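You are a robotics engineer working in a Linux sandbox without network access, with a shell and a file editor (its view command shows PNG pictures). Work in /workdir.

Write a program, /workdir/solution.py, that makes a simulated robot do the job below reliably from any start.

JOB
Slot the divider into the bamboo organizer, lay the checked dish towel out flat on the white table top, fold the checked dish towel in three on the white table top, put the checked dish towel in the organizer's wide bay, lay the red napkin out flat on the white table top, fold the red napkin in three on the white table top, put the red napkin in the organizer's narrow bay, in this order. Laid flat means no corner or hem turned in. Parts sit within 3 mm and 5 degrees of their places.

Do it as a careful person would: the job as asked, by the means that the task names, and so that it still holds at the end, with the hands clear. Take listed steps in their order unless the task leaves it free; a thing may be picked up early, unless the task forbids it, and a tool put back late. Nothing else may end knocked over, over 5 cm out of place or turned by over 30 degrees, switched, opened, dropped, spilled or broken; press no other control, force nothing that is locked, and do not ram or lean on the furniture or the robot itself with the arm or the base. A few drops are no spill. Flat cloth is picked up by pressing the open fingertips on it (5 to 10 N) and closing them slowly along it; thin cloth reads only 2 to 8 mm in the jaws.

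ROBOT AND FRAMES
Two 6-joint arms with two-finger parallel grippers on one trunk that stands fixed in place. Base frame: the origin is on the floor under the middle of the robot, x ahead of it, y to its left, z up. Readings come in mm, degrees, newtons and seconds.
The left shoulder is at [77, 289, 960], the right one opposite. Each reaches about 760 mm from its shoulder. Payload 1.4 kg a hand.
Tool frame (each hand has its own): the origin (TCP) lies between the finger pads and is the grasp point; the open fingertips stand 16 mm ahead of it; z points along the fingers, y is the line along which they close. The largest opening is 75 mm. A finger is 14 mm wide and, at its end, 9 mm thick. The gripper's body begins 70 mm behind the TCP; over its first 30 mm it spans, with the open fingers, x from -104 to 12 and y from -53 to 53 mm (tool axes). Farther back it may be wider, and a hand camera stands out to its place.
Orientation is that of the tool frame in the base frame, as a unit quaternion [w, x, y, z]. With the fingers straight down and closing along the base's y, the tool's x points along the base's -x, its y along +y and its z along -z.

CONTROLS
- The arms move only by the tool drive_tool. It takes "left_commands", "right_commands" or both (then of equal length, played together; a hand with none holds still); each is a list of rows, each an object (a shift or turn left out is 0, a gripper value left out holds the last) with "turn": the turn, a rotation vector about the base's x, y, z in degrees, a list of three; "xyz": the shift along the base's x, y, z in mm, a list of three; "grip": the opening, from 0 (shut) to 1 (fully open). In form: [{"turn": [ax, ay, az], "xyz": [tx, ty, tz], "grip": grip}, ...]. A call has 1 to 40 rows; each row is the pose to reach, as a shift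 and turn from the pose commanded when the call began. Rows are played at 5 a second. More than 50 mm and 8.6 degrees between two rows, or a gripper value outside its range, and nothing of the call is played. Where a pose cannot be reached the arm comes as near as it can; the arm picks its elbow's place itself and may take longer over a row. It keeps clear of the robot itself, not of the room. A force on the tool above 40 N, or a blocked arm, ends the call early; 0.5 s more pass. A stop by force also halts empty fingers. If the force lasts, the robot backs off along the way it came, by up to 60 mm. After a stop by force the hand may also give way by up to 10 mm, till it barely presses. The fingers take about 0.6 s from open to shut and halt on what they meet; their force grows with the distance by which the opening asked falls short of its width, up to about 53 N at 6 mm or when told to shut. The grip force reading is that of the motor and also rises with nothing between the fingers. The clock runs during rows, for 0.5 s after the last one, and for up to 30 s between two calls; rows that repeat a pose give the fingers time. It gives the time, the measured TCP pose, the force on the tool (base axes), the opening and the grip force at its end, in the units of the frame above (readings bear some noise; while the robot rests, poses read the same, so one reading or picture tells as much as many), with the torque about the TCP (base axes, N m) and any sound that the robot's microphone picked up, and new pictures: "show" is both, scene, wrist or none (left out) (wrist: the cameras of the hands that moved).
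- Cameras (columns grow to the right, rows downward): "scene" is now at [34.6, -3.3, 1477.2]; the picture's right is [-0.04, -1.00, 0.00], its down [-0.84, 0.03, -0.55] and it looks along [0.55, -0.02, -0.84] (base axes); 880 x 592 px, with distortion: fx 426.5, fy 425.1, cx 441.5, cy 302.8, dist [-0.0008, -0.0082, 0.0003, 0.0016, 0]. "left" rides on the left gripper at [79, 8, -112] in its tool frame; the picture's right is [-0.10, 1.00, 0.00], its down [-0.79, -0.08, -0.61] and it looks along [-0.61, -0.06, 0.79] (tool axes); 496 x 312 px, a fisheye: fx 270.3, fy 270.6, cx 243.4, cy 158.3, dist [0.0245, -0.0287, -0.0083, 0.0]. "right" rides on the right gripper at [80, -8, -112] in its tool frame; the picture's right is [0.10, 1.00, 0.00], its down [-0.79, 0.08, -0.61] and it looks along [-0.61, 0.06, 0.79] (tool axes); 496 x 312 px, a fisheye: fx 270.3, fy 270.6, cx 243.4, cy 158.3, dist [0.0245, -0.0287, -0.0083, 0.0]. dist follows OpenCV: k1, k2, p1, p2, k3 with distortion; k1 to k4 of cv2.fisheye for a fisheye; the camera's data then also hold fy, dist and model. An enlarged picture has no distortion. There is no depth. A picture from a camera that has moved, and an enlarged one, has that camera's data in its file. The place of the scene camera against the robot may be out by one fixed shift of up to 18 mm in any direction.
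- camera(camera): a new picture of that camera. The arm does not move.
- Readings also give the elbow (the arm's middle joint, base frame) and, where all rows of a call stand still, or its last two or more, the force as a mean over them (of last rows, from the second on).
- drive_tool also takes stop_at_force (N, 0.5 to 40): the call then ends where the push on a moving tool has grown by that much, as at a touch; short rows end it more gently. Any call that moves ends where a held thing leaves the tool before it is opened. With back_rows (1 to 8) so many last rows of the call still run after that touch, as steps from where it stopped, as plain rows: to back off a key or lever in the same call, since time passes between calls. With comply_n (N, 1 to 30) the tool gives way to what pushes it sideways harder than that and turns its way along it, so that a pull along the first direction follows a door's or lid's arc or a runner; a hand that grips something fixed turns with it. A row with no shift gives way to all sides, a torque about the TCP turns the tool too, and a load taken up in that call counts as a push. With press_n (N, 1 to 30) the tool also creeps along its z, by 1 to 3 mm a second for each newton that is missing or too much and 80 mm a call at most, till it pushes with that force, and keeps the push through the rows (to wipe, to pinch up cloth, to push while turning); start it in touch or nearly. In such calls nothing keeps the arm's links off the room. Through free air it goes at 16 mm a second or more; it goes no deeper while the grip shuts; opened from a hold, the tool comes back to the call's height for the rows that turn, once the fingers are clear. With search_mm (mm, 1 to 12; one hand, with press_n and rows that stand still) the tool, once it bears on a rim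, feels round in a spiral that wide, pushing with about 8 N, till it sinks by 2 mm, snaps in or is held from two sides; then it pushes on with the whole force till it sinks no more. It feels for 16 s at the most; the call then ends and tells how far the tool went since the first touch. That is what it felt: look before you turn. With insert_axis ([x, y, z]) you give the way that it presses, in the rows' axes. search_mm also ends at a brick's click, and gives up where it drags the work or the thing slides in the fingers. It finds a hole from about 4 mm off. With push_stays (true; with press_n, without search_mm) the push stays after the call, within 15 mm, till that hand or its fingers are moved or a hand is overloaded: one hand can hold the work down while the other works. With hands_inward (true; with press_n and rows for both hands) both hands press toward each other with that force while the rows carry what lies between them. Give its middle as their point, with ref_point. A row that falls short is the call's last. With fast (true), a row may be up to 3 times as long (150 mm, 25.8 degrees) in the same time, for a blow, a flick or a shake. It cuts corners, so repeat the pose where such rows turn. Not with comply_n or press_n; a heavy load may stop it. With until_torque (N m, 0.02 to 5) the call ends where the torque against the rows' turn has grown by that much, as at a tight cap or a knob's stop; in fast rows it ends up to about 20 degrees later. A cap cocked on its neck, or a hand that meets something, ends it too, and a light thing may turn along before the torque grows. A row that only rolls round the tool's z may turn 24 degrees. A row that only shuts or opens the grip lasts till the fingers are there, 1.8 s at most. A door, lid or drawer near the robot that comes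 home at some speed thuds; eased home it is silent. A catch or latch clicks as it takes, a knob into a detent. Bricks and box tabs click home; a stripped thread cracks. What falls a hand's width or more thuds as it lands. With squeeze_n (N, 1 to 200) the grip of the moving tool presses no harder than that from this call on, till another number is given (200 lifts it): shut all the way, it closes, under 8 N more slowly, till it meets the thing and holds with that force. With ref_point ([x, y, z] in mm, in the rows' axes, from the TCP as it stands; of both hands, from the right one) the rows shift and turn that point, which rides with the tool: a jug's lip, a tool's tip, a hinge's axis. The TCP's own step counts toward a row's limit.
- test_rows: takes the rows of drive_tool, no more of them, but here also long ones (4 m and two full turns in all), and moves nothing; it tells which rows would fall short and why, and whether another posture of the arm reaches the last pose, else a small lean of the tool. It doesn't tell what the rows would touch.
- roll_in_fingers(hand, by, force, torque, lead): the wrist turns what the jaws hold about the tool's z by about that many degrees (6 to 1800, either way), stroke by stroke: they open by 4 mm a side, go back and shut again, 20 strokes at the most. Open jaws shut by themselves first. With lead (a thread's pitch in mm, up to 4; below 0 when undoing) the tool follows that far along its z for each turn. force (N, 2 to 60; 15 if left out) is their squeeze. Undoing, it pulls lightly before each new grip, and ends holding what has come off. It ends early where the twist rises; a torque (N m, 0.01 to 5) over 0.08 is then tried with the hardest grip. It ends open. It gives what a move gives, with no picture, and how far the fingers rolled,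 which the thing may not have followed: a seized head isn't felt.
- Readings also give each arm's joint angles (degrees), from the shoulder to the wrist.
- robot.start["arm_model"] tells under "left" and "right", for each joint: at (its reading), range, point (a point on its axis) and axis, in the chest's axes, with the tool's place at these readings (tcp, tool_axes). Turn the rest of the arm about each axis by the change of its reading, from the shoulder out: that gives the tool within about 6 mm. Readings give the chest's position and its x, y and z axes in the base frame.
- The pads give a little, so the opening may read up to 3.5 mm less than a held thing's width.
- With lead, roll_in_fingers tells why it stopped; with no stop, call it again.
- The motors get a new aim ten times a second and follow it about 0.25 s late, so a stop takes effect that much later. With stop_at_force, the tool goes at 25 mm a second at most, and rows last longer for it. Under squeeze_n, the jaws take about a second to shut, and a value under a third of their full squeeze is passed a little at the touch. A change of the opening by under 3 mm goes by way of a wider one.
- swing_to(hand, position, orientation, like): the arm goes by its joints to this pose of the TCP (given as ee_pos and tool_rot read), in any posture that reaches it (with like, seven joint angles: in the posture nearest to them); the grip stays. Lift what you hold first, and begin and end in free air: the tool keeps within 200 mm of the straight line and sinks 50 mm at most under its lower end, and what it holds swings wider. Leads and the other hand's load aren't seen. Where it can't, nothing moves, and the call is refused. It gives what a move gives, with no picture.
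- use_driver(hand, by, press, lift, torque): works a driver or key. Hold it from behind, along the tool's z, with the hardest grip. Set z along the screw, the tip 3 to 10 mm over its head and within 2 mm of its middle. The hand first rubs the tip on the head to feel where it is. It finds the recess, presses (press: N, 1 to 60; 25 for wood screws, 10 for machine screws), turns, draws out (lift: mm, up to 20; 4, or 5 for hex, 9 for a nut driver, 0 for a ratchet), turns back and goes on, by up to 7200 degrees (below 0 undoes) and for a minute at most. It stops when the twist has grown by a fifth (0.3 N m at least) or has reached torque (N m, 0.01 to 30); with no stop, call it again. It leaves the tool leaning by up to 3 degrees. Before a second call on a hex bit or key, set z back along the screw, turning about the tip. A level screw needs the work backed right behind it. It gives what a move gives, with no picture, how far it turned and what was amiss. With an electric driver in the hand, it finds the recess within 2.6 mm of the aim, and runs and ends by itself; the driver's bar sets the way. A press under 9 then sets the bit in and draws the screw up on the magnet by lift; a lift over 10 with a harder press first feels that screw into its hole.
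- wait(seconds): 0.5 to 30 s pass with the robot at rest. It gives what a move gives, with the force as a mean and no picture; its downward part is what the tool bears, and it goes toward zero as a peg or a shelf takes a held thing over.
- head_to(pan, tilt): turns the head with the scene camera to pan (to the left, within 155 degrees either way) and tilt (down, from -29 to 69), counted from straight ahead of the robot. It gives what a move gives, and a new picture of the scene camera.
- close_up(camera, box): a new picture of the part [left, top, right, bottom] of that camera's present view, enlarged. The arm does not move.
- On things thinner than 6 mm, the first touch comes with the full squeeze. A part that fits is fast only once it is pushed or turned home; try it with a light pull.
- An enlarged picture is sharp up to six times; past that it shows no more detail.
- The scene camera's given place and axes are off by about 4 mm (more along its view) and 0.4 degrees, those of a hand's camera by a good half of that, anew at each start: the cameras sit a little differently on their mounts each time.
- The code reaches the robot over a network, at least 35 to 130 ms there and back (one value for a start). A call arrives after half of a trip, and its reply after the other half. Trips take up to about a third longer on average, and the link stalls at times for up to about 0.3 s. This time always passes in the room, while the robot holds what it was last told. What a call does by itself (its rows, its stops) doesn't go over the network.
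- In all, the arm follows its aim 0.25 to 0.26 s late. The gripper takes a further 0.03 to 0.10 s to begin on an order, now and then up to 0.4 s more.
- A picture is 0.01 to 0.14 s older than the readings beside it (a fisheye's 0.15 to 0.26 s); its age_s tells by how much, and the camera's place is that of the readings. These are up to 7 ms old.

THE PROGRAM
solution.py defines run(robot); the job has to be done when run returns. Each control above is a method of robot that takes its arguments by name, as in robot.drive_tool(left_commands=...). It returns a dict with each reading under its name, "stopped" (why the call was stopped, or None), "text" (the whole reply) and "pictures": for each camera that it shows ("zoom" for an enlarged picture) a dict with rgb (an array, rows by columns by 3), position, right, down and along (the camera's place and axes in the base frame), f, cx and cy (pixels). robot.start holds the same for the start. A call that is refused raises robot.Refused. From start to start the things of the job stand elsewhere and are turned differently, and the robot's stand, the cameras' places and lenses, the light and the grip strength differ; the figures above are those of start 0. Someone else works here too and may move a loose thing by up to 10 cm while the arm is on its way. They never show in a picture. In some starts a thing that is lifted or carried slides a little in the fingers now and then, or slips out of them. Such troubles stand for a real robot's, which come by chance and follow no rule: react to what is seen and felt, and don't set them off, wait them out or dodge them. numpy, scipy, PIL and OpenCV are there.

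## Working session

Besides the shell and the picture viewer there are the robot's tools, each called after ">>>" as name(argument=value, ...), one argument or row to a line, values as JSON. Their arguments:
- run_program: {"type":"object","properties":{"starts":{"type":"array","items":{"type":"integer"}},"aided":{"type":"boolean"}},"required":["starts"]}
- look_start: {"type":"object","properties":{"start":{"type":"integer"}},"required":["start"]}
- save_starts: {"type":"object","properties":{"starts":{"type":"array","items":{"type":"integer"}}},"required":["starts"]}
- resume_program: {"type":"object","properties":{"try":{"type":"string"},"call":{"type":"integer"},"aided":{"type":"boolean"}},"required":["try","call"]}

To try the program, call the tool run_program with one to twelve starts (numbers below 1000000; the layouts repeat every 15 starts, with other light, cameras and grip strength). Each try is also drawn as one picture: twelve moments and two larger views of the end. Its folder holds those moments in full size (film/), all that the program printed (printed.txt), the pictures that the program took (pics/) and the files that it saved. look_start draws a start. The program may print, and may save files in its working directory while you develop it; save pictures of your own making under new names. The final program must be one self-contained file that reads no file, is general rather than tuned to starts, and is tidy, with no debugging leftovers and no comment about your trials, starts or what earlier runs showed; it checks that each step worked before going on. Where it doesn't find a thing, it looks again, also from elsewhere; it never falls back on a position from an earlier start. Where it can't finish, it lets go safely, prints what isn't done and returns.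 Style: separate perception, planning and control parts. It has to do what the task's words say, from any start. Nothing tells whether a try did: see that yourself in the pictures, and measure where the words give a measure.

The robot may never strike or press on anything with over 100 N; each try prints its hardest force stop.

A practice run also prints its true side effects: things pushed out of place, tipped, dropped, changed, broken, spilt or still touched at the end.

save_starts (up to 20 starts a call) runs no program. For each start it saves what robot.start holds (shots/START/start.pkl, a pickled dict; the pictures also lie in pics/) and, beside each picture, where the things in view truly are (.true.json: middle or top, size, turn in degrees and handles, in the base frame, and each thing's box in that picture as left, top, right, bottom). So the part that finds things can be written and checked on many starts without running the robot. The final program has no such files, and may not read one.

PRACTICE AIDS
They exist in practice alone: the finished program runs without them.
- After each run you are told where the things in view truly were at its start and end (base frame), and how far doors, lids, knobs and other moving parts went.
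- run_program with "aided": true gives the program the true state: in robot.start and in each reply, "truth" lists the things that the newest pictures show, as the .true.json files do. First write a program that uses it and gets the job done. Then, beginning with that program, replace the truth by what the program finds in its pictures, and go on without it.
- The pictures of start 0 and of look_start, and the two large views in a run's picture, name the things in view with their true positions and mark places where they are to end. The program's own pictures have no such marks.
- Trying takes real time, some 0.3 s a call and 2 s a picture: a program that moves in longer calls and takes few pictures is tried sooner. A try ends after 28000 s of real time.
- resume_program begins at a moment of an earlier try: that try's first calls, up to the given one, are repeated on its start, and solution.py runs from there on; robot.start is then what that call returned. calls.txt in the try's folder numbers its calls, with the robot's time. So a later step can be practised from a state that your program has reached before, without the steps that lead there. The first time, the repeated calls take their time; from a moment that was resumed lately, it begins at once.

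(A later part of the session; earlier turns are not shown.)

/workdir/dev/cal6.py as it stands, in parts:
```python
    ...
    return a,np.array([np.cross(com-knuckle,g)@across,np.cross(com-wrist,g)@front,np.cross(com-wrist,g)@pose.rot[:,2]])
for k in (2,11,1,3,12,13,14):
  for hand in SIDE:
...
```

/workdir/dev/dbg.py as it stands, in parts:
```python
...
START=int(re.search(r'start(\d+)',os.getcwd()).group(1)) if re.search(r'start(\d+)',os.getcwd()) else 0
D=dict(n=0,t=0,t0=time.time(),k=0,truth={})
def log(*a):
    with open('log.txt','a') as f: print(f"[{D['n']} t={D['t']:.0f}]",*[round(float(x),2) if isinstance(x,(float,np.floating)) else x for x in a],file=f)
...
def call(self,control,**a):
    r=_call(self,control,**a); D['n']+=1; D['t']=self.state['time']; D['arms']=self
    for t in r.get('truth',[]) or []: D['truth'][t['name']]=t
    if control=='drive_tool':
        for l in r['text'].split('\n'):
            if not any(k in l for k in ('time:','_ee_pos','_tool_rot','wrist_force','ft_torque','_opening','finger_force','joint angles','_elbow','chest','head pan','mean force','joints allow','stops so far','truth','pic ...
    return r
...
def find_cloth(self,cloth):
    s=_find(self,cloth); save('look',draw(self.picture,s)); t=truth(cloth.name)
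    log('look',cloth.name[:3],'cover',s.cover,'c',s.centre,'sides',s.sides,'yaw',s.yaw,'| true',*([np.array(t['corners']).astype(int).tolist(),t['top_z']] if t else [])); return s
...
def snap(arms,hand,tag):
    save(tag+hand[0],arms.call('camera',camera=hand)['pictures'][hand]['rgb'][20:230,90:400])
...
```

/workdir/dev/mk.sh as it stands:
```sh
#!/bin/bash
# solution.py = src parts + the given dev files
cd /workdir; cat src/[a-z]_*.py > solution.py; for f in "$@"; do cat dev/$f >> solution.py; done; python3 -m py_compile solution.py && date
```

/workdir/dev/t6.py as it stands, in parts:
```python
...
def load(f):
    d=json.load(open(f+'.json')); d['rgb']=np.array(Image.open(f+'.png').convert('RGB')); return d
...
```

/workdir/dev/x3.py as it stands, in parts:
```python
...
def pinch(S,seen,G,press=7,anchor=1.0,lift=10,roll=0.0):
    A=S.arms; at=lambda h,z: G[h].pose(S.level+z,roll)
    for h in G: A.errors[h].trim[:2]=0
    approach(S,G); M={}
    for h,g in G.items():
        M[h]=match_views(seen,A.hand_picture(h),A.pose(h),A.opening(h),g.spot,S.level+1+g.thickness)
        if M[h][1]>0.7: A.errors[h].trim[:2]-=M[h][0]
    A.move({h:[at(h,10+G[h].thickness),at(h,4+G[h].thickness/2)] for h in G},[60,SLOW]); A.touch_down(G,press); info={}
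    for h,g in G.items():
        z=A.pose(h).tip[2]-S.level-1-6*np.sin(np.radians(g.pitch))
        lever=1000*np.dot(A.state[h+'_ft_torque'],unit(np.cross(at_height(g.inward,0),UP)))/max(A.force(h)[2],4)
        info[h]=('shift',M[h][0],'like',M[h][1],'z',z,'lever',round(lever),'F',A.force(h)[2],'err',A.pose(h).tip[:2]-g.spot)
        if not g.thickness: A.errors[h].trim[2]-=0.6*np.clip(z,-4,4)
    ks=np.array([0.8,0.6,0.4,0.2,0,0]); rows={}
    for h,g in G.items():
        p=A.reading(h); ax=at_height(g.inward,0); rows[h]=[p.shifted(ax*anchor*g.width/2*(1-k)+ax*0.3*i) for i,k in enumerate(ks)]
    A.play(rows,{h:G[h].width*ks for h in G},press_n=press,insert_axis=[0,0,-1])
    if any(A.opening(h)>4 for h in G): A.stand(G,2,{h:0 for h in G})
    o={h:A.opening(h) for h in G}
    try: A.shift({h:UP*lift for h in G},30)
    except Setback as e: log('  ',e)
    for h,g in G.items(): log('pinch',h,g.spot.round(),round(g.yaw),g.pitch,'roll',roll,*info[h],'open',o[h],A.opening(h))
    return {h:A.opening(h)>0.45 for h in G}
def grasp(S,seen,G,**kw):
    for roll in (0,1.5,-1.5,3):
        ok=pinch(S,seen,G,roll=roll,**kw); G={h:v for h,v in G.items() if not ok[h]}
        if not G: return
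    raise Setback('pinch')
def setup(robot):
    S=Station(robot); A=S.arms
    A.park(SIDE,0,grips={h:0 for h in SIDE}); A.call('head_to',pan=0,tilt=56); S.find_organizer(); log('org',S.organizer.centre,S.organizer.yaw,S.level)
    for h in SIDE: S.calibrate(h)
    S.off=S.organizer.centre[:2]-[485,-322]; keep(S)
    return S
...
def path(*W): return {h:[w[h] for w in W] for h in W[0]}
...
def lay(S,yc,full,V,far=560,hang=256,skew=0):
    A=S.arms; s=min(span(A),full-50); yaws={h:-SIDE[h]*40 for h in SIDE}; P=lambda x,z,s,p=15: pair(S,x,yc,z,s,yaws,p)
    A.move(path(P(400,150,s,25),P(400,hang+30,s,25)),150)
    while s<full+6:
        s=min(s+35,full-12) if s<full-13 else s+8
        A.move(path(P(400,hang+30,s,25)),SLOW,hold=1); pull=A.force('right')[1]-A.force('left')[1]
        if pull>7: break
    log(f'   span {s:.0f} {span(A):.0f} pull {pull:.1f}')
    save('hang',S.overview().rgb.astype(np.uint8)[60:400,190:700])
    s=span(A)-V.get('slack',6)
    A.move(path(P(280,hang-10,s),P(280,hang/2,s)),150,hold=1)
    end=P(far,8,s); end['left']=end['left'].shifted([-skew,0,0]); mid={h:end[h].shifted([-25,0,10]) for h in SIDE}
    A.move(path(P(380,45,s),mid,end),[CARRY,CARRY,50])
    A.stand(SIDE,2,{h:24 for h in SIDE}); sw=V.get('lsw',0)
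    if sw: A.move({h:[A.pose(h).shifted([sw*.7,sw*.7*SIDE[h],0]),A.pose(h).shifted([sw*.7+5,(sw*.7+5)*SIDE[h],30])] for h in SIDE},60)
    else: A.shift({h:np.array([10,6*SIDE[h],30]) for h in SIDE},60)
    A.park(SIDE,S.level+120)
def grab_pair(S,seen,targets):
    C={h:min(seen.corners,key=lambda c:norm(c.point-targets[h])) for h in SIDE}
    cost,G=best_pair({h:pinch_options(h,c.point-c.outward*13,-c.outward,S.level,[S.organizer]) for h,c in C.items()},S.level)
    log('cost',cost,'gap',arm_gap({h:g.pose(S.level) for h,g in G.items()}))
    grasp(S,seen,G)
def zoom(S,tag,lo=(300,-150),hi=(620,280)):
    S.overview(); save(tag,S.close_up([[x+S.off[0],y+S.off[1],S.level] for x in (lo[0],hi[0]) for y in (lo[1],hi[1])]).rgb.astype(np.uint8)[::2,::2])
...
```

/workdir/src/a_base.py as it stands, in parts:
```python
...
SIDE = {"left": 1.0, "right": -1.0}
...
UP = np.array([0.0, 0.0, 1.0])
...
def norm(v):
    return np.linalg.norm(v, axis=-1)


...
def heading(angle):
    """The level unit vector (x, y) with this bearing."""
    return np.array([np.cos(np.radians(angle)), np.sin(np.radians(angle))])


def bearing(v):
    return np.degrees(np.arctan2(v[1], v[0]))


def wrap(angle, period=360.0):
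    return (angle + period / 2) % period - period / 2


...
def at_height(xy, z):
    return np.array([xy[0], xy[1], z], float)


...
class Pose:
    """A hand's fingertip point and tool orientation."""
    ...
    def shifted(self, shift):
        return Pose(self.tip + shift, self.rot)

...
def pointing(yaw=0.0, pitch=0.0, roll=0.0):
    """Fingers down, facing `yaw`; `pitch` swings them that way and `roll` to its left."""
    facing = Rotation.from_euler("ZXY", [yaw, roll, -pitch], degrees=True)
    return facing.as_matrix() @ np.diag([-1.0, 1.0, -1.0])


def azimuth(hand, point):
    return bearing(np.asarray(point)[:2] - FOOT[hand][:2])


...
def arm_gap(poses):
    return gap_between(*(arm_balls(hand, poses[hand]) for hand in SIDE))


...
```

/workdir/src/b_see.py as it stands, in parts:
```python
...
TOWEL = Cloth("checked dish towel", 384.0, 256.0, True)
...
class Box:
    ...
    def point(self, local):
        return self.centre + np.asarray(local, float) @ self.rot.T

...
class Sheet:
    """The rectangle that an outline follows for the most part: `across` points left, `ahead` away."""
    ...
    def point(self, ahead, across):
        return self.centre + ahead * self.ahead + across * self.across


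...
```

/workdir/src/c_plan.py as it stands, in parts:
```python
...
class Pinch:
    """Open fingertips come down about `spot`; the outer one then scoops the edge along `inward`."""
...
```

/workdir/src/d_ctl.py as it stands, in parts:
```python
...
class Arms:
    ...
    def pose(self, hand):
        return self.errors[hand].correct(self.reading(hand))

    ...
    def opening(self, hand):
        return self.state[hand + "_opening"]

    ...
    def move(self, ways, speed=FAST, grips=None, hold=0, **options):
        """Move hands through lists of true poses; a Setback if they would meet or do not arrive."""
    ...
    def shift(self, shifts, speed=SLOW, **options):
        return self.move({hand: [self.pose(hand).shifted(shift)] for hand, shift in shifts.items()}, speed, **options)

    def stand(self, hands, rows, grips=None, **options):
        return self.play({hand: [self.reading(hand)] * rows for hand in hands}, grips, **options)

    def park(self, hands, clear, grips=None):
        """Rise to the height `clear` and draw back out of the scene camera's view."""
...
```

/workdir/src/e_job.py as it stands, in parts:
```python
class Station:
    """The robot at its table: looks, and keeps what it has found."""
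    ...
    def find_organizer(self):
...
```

View /workdir/dev/s.png

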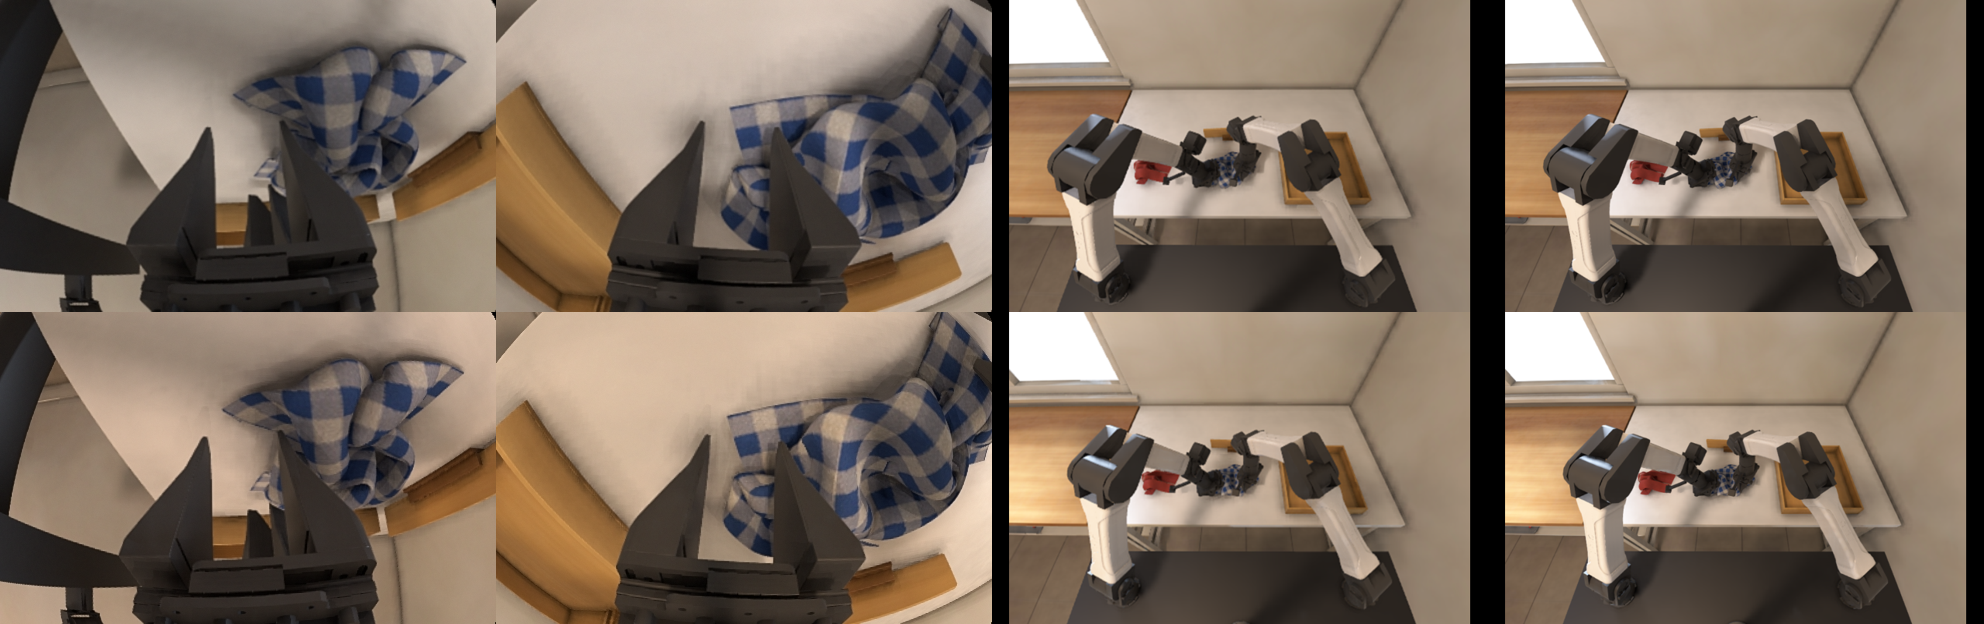

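```bash
cd /workdir; grep -h age_s runs/01[34]_start2/pics/*left.json | grep -o '"age_s.*'; grep -o '"position": [^]]*]' runs/01[34]_start2/pics/*left.json; sed -i 's/^for k in (2,11,1,3,12,13,14):/for k in (2,):/; s/for r in (.012.,.013.):/for r in ("012","013","014"):/' dev/cal6.py; python3 dev/cal6.py | head -14; python3 - <<'EOF'
import pickle
for k in (2,11):
    s=pickle.load(open(f'/workdir/shots/{k}/start.pkl','rb')); print([ (a,s[a]) for a in s if 'joint' in a or 'ee_pos' in a])
EOF
```

```text
"age_s": 0.224}
"age_s": 0.203}
"age_s": 0.222}
"age_s": 0.206}
"age_s": 0.215}
"age_s": 0.224}
"age_s": 0.206}
"age_s": 0.207}
"age_s": 0.219}
"age_s": 0.201}
runs/013_start2/pics/000_left.json:"position": [236.8, 118.2, 1073.2]
runs/013_start2/pics/007_left.json:"position": [312.8, 117.3, 1004.9]
runs/013_start2/pics/010_left.json:"position": [490.5, 110.2, 962.9]
runs/013_start2/pics/012_left.json:"position": [449.4, 21.7, 937.1]
runs/013_start2/pics/014_left.json:"position": [332.2, -9.0, 992.5]
runs/014_start2/pics/000_left.json:"position": [236.8, 118.2, 1073.2]
runs/014_start2/pics/007_left.json:"position": [312.1, 117.7, 1005.9]
runs/014_start2/pics/010_left.json:"position": [491.1, 110.7, 962.7]
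runs/014_start2/pics/012_left.json:"position": [450.8, 19.2, 939.9]
runs/014_start2/pics/014_left.json:"position": [332.1, -7.8, 990.2]
== 2 left [ 8.4 -5.7  1. ]
012 err [2.7 2.8 6.8] sh [ 0.4 -0.4 -0.6] 88 140 J [ 40.  16. 103.  39. 102.  26.] T [47. 10.  0.]
012 err [3.8 3.  7. ] sh [-0.1 -1.5 -0.9] 101 147 J [ 32.  55.  43.  68. 111.  55.] T [30. 18. -0.]
012 err [2.9 2.4 7.2] sh [ 2.2 -3.1 -3.3] 138 209 J [49. 47. 54. 55. 98. 16.] T [51.  7.  0.]
012 err [3.6 1.3 8.4] sh [ 0.1 -0.4 -0.3] 53 88 J [ 28.  25. 127.  -1.  96.  -1.] T [63.  6.  1.]
013 err [2.6 2.7 7. ] sh [ 0.4 -0.7 -0.6] 95 146 J [43. 24. 87. 50. 96. 16.] T [39.  5.  0.]
013 err [6.9 3.7 7.4] sh [-0.3 -0.4 -1.1] 83 133 J [ 34.  62.  32.  73. 105.  50.] T [28. 13. -0.]
013 err [3.2 2.6 7.2] sh [ 0.3 -4.3 -3.8] 151 229 J [ 41.  64.  32.  57. 105.  26.] T [59. 13. -0.]
013 err [0.1 2.  7.7] sh [ 0.7 -1.5 -0.9] 147 193 J [50. 39. 64. 42. 93.  4.] T [75.  2. -0.]
014 err [2.7 2.7 7. ] sh [ 0.3 -0.6 -0.6] 94 145 J [43. 24. 87. 50. 96. 16.] T [39.  5.  0.]
014 err [7.2 3.7 7.5] sh [-0.4 -0.4 -1.1] 85 136 J [ 34.  62.  31.  74. 105.  50.] T [27. 13. -0.]
014 err [3.1 2.4 7.2] sh [ 0.3 -4.  -3.8] 169 233 J [ 41.  63.  32.  56. 105.  26.] T [62. 12. -0.]
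014 err [0.1 2.  7.7] sh [ 0.8 -1.9 -1. ] 149 200 J [50. 39. 64. 42. 93.  4.] T [74.  2.  0.]
== 2 right [ 8.4 -5.7  1. ]
[('left_ee_pos', [316.8, 110.4, 962.1]), ('left_joint angles', [32.4, 18.1, 0.0, 87.5, 74.1, 90.3, 32.1]), ('right_ee_pos', [313.7, -111.3, 993.0]), ('right_joint angles', [32.2, 18.1, 0.0, 80.7, 81.5, 89.7, 32.0])]
[('left_ee_pos', [292.5, 160.9, 986.5]), ('left_joint angles', [26.5, 7.9, 0.0, 94.6, 77.2, 89.6, 26.2]), ('right_ee_pos', [261.5, -458.5, 963.1]), ('right_joint angles', [-32.6, 4.7, 0.0, 103.6, 71.9, 90.4, -32.5])]
```

```bash
cd /workdir; python3 - <<'EOF'
s=open('dev/x3.py').read()
s=s.replace("""    A.move(path(P(400,150,s,25),P(400,hang+30,s,25)),150)""","""    s=max(s,205); up=P(400,120,s,25); A.move(path({h:Pose(up[h].tip,A.pose(h).rot) for h in SIDE},P(400,hang+30,s,25)),150)""")
s=s.replace("def grab_pair(S,seen,targets):","def grab_pair(S,seen,targets,old=True):")
s=s.replace("    log('cost',cost,'gap',arm_gap({h:g.pose(S.level) for h,g in G.items()}))\n    grasp(S,seen,G)\ndef zoom","    if old: G={h:Pinch(h,C[h].point-C[h].outward*13,heading(y+90*SIDE[h]),y,27) for h,y in (('left',0),('right',35))}\n    log('cost',cost,'gap',arm_gap({h:g.pose(S.level) for h,g in G.items()}))\n    grasp(S,seen,G,anchor=0 if old else 1)\ndef zoom")
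s=s.replace("def grasp(S,seen,G,**kw):\n    for roll in (0,1.5,-1.5,3):","def grasp(S,seen,G,**kw):\n    for roll in ((-2,-4,0,-3) if kw.get('anchor',1) else (0,-1.5,1.5)):")
s=s.replace("at=lambda h,z: G[h].pose(S.level+z,roll)","roll,anchor=[v if isinstance(v,dict) else {h:v for h in G} for v in (roll,anchor)]; at=lambda h,z: G[h].pose(S.level+z,roll[h])")
s=s.replace("ax*anchor*g.width","ax*anchor[h]*g.width").replace("'roll',roll,","'roll',roll[h],")
s=s.replace("    return {h:A.opening(h)>0.45 for h in G}","    D['info']=info; return {h:A.opening(h)>0.45 for h in G}")
open('dev/x3.py','w').write(s)
EOF
cat > dev/x4.py <<'EOF'
def lagtest(robot):
    S=Station(robot); A=S.arms
    A.park(SIDE,0,grips={h:0 for h in SIDE}); A.call('head_to',pan=0,tilt=56); S.find_organizer(); log('org',S.organizer.centre,S.organizer.yaw,S.level)
    st=[(-130, 340, 170, -60, 20), (0, 320, 130, -85, 20), (-5, 220, 130, -70, 30), (-90, 200, 190, -55, 35)]
    for i in (0,1,2,3,1,3,0):
        x,y,hh,yaw,p=st[i]; A.move({'left':[Pose(at_height(S.organizer.centre[:2]+[x,y],S.level+hh),pointing(yaw,p))]},hold=1); log(i,A.state['left_ee_pos'],A.state['left_joint angles'])
        for j in range(2):
            A.call('camera',camera='left'); log(i,A.state['left_ee_pos'],A.state['left_joint angles']); A.call('wait',seconds=1)
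@guarded
def run(robot):
    if START==2: return lagtest(robot)
    S=setup(robot); A=S.arms; V={}; rng=np.random.default_rng(START)
    seen=S.find_cloth(TOWEL); grab_pair(S,seen,{'right':S.off+[403,-46],'left':S.off+[371,108]}); lay(S,62,364,V,skew=20,far=570)
    for n in range(13):
        seen=S.find_cloth(TOWEL); sh=Sheet(seen.line); G={}; P={}; C={}
        for h in SIDE:
            p=sh.point(-sh.depth/2,SIDE[h]*sh.span/2); c=min(seen.corners,key=lambda c:norm(c.point-p))
            if c.point[0]-S.off[0]<300: log('too near edge'); continue
            skew=rng.choice([0,45,90]); ins=rng.choice([12,17,24]); roll=rng.choice([0,-2,-4]) if skew<90 else 0; an=rng.choice([0,1]) if skew<90 else 0; w=rng.choice([32,44]); 
            axis=bearing(-c.outward)+SIDE[h]*skew*(1 if skew==90 else rng.choice([-1,1])); yaw=wrap(axis+90-azimuth(h,c.point),180)+azimuth(h,c.point)
            G[h]=Pinch(h,c.point-c.outward*ins,heading(axis),yaw,0,w); P[h]=dict(skew=int(skew),ins=int(ins),roll=int(roll),an=int(an),w=int(w),flaw=round(float(c.flaw),1)); C[h]=c
        if not G: break
        try: ok=pinch(S,seen,G,roll={h:P[h]['roll'] for h in G},anchor={h:P[h]['an'] for h in G})
        except Setback as e: log('SB',e); ok={}
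        for h in ok: snap(A,h,f'p{n}') if n<4 else 0
        o={h:A.opening(h) for h in G}
        for h in ok: log('RES',dict(P[h],ok=bool(ok[h]),open=o[h],lever=D['info'][h][7],z=round(float(D['info'][h][5]),1),like=round(D['info'][h][3],2)))
        try:
            goal={h:at_height(S.off+[338,62+SIDE[h]*178],S.level+8) if ok.get(h) else A.pose(h).tip for h in G}
            goal={h:A.pose(h).tip+np.clip(goal[h]-A.pose(h).tip,-20,20) for h in G}
            A.move({h:[A.pose(h).shifted(UP*25),Pose(goal[h]+UP*10,A.pose(h).rot),Pose(goal[h],A.pose(h).rot)] for h in G},80)
        except Setback as e: log('SB',e)
        log('HELD',{h:(o[h],A.opening(h)) for h in G})
        A.stand(G,2,{h:24 for h in G}); A.shift({h:at_height(C[h].outward*10,30) for h in G},60); A.park(G,S.level+100)
EOF
dev/mk.sh dbg.py x3.py x4.py
```

```text
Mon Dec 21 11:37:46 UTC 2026
```

>>> run_program(
  starts=[1,2,3,4,5,7,8,11,12,13],
  aided=true,
)

```text
start 1: the program ran to its end; ended at 357 s after 222 calls; force stops 1, the hardest at 55 N; side effects: none; picture: runs/015_start1/film.png
truly, at the start (base frame, mm): bamboo divider middle [677.0, 41.0, 772.0], turned -92.0 degrees; checked dish towel middle [470.0, 49.0, 759.0]; white table top top [635.0, -22.0, 740.0], turned 90.0 degrees; organizer's wide bay top [485.0, -261.0, 744.0], turned 0.0 degrees; red napkin middle [466.0, 353.0, 762.0]; organizer's narrow bay top [485.0, -407.0, 744.0], turned 0.0 degrees; bamboo organizer middle [485.0, -322.0, 762.0], turned 0.0 degrees
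truly, at the end (base frame, mm): bamboo divider middle [677.0, 41.0, 772.0], turned -92.0 degrees; checked dish towel middle [416.0, 26.0, 743.0]; white table top top [635.0, -22.0, 740.0], turned 90.0 degrees; organizer's wide bay top [495.0, -250.0, 744.0], turned -3.0 degrees; red napkin middle [465.0, 354.0, 762.0]; organizer's narrow bay top [486.0, -396.0, 744.0], turned -3.0 degrees; bamboo organizer middle [491.0, -312.0, 762.0], turned -3.0 degrees

start 2: the program ran to its end; ended at 43 s after 39 calls; force stops 0; side effects: none; picture: runs/015_start2/film.png
truly, at the start (base frame, mm): bamboo divider middle [674.0, 7.0, 772.0], turned -107.0 degrees; checked dish towel middle [470.0, 49.0, 759.0]; white table top top [635.0, -22.0, 740.0], turned 90.0 degrees; organizer's wide bay top [485.0, -261.0, 744.0], turned 0.0 degrees; red napkin middle [466.0, 353.0, 762.0]; organizer's narrow bay top [485.0, -407.0, 744.0], turned 0.0 degrees; bamboo organizer middle [485.0, -322.0, 762.0], turned 0.0 degrees; slotted rest middle [674.0, 7.0, 751.0], turned -107.0 degrees
truly, at the end (base frame, mm): bamboo divider middle [674.0, 7.0, 772.0], turned -107.0 degrees; checked dish towel middle [470.0, 49.0, 759.0]; white table top top [635.0, -22.0, 740.0], turned 90.0 degrees; organizer's wide bay top [485.0, -261.0, 744.0], turned 0.0 degrees; red napkin middle [466.0, 353.0, 762.0]; organizer's narrow bay top [485.0, -407.0, 744.0], turned 0.0 degrees; slotted rest middle [674.0, 7.0, 751.0], turned -107.0 degrees; bamboo organizer middle [485.0, -322.0, 762.0], turned 0.0 degrees

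start 3: the program ran to its end; ended at 321 s after 218 calls; force stops 5, the hardest at 56 N; side effects: none; picture: runs/015_start3/film.png
truly, at the start (base frame, mm): bamboo divider middle [653.0, 1.0, 772.0], turned -86.0 degrees; checked dish towel middle [470.0, 49.0, 759.0]; white table top top [635.0, -22.0, 740.0], turned 90.0 degrees; organizer's wide bay top [485.0, -261.0, 744.0], turned 0.0 degrees; red napkin middle [466.0, 353.0, 762.0]; organizer's narrow bay top [485.0, -407.0, 744.0], turned 0.0 degrees; bamboo organizer middle [485.0, -322.0, 762.0], turned 0.0 degrees; slotted rest middle [653.0, 1.0, 751.0], turned -86.0 degrees
truly, at the end (base frame, mm): bamboo divider middle [653.0, 12.0, 772.0], turned -87.0 degrees; checked dish towel middle [428.0, 105.0, 743.0]; white table top top [635.0, -22.0, 740.0], turned 90.0 degrees; organizer's wide bay top [500.0, -180.0, 744.0], turned -17.0 degrees; red napkin middle [466.0, 355.0, 761.0]; organizer's narrow bay top [456.0, -319.0, 744.0], turned -17.0 degrees; bamboo organizer middle [482.0, -239.0, 762.0], turned -17.0 degrees

start 4: the program ran to its end; ended at 319 s after 216 calls; force stops 6, the hardest at 60 N; side effects: none; picture: runs/015_start4/film.png
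truly, at the start (base frame, mm): bamboo divider middle [625.0, 5.0, 772.0], turned -87.0 degrees; checked dish towel middle [470.0, 49.0, 759.0]; white table top top [635.0, -22.0, 740.0], turned 90.0 degrees; organizer's wide bay top [485.0, -261.0, 744.0], turned 0.0 degrees; red napkin middle [466.0, 353.0, 762.0]; organizer's narrow bay top [485.0, -407.0, 744.0], turned 0.0 degrees; bamboo organizer middle [485.0, -322.0, 762.0], turned 0.0 degrees; slotted rest middle [625.0, 5.0, 751.0], turned -87.0 degrees
truly, at the end (base frame, mm): bamboo divider middle [625.0, 5.0, 772.0], turned -87.0 degrees; checked dish towel middle [407.0, 63.0, 744.0]; white table top top [635.0, -22.0, 740.0], turned 90.0 degrees; organizer's wide bay top [500.0, -243.0, 744.0], turned -5.0 degrees; red napkin middle [466.0, 353.0, 761.0]; organizer's narrow bay top [488.0, -388.0, 744.0], turned -5.0 degrees; bamboo organizer middle [495.0, -304.0, 762.0], turned -5.0 degrees

start 5: the program ran to its end; ended at 343 s after 228 calls; force stops 0; side effects: none; picture: runs/015_start5/film.png
truly, at the start (base frame, mm): bamboo divider middle [650.0, 34.0, 772.0], turned -70.0 degrees; checked dish towel middle [470.0, 49.0, 759.0]; white table top top [635.0, -22.0, 740.0], turned 90.0 degrees; organizer's wide bay top [485.0, -261.0, 744.0], turned 0.0 degrees; red napkin middle [466.0, 353.0, 762.0]; organizer's narrow bay top [485.0, -407.0, 744.0], turned 0.0 degrees; bamboo organizer middle [485.0, -322.0, 762.0], turned 0.0 degrees; slotted rest middle [650.0, 34.0, 751.0], turned -70.0 degrees
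truly, at the end (base frame, mm): bamboo divider middle [650.0, 34.0, 772.0], turned -70.0 degrees; checked dish towel middle [412.0, 96.0, 742.0]; white table top top [635.0, -22.0, 740.0], turned 90.0 degrees; organizer's wide bay top [495.0, -250.0, 744.0], turned -4.0 degrees; red napkin middle [467.0, 356.0, 761.0]; organizer's narrow bay top [486.0, -396.0, 744.0], turned -4.0 degrees; bamboo organizer middle [491.0, -311.0, 762.0], turned -4.0 degrees

start 7: the program ran to its end; ended at 406 s after 227 calls; force stops 0; side effects: none; picture: runs/015_start7/film.png
truly, at the start (base frame, mm): bamboo divider middle [704.0, -12.0, 772.0], turned -117.0 degrees; checked dish towel middle [470.0, 49.0, 759.0]; white table top top [635.0, -22.0, 740.0], turned 90.0 degrees; organizer's wide bay top [485.0, -261.0, 744.0], turned 0.0 degrees; red napkin middle [466.0, 353.0, 762.0]; organizer's narrow bay top [485.0, -407.0, 744.0], turned 0.0 degrees; bamboo organizer middle [485.0, -322.0, 762.0], turned 0.0 degrees; slotted rest middle [704.0, -12.0, 751.0], turned -117.0 degrees
truly, at the end (base frame, mm): bamboo divider middle [704.0, -12.0, 772.0], turned -117.0 degrees; checked dish towel middle [421.0, 36.0, 743.0]; white table top top [635.0, -22.0, 740.0], turned 90.0 degrees; organizer's wide bay top [493.0, -251.0, 744.0], turned -1.0 degrees; red napkin middle [466.0, 354.0, 762.0]; organizer's narrow bay top [491.0, -397.0, 744.0], turned -1.0 degrees; bamboo organizer middle [492.0, -312.0, 762.0], turned -1.0 degrees

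start 8: the program ran to its end; ended at 357 s after 223 calls; force stops 0; side effects: none; picture: runs/015_start8/film.png
truly, at the start (base frame, mm): bamboo divider middle [615.0, 18.0, 772.0], turned -88.0 degrees; checked dish towel middle [470.0, 50.0, 759.0]; white table top top [635.0, -22.0, 740.0], turned 90.0 degrees; organizer's wide bay top [485.0, -260.0, 744.0], turned 0.0 degrees; red napkin middle [466.0, 354.0, 762.0]; organizer's narrow bay top [485.0, -406.0, 744.0], turned 0.0 degrees; bamboo organizer middle [485.0, -322.0, 762.0], turned 0.0 degrees; slotted rest middle [615.0, 18.0, 751.0], turned -88.0 degrees
truly, at the end (base frame, mm): bamboo divider middle [616.0, 17.0, 772.0], turned -86.0 degrees; checked dish towel middle [405.0, 94.0, 742.0]; white table top top [635.0, -22.0, 740.0], turned 90.0 degrees; organizer's wide bay top [485.0, -260.0, 744.0], turned 0.0 degrees; red napkin middle [466.0, 355.0, 762.0]; organizer's narrow bay top [485.0, -406.0, 744.0], turned 0.0 degrees; bamboo organizer middle [485.0, -322.0, 762.0], turned 0.0 degrees

start 11: the program ran to its end; ended at 359 s after 228 calls; force stops 0; side effects: none; picture: runs/015_start11/film.png
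truly, at the start (base frame, mm): bamboo divider middle [722.0, -64.0, 772.0], turned -88.0 degrees; checked dish towel middle [470.0, 49.0, 759.0]; white table top top [635.0, -22.0, 740.0], turned 90.0 degrees; organizer's wide bay top [485.0, -261.0, 744.0], turned 0.0 degrees; red napkin middle [466.0, 353.0, 762.0]; organizer's narrow bay top [485.0, -407.0, 744.0], turned 0.0 degrees; bamboo organizer middle [485.0, -322.0, 762.0], turned 0.0 degrees
truly, at the end (base frame, mm): bamboo divider middle [722.0, -64.0, 772.0], turned -88.0 degrees; checked dish towel middle [422.0, 55.0, 744.0]; white table top top [635.0, -22.0, 740.0], turned 90.0 degrees; organizer's wide bay top [493.0, -255.0, 744.0], turned -2.0 degrees; red napkin middle [468.0, 359.0, 757.0]; organizer's narrow bay top [487.0, -400.0, 744.0], turned -2.0 degrees; bamboo organizer middle [491.0, -316.0, 762.0], turned -2.0 degrees

start 12: the program ran to its end; ended at 350 s after 223 calls; force stops 2, the hardest at 57 N; side effects: none; picture: runs/015_start12/film.png
truly, at the start (base frame, mm): bamboo divider middle [657.0, -8.0, 772.0], turned -93.0 degrees; checked dish towel middle [470.0, 49.0, 759.0]; white table top top [635.0, -22.0, 740.0], turned 90.0 degrees; organizer's wide bay top [485.0, -261.0, 744.0], turned 0.0 degrees; red napkin middle [466.0, 353.0, 762.0]; organizer's narrow bay top [485.0, -407.0, 744.0], turned 0.0 degrees; bamboo organizer middle [485.0, -322.0, 762.0], turned 0.0 degrees; slotted rest middle [657.0, -8.0, 751.0], turned -93.0 degrees
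truly, at the end (base frame, mm): bamboo divider middle [657.0, -8.0, 772.0], turned -93.0 degrees; checked dish towel middle [426.0, 70.0, 743.0]; white table top top [635.0, -22.0, 740.0], turned 90.0 degrees; organizer's wide bay top [519.0, -219.0, 744.0], turned -13.0 degrees; red napkin middle [465.0, 356.0, 761.0]; organizer's narrow bay top [487.0, -362.0, 744.0], turned -13.0 degrees; bamboo organizer middle [506.0, -279.0, 762.0], turned -13.0 degrees

start 13: the program ran to its end; ended at 329 s after 204 calls; force stops 0; side effects: none; picture: runs/015_start13/film.png
truly, at the start (base frame, mm): bamboo divider middle [693.0, 1.0, 772.0], turned -64.0 degrees; checked dish towel middle [470.0, 49.0, 759.0]; white table top top [635.0, -22.0, 740.0], turned 90.0 degrees; organizer's wide bay top [485.0, -261.0, 744.0], turned 0.0 degrees; red napkin middle [466.0, 353.0, 762.0]; organizer's narrow bay top [485.0, -407.0, 744.0], turned 0.0 degrees; bamboo organizer middle [485.0, -322.0, 762.0], turned 0.0 degrees
truly, at the end (base frame, mm): bamboo divider middle [693.0, 1.0, 772.0], turned -64.0 degrees; checked dish towel middle [412.0, 51.0, 742.0]; white table top top [635.0, -22.0, 740.0], turned 90.0 degrees; organizer's wide bay top [489.0, -247.0, 744.0], turned -2.0 degrees; red napkin middle [466.0, 357.0, 761.0]; organizer's narrow bay top [485.0, -393.0, 744.0], turned -2.0 degrees; bamboo organizer middle [487.0, -308.0, 762.0], turned -2.0 degrees
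```

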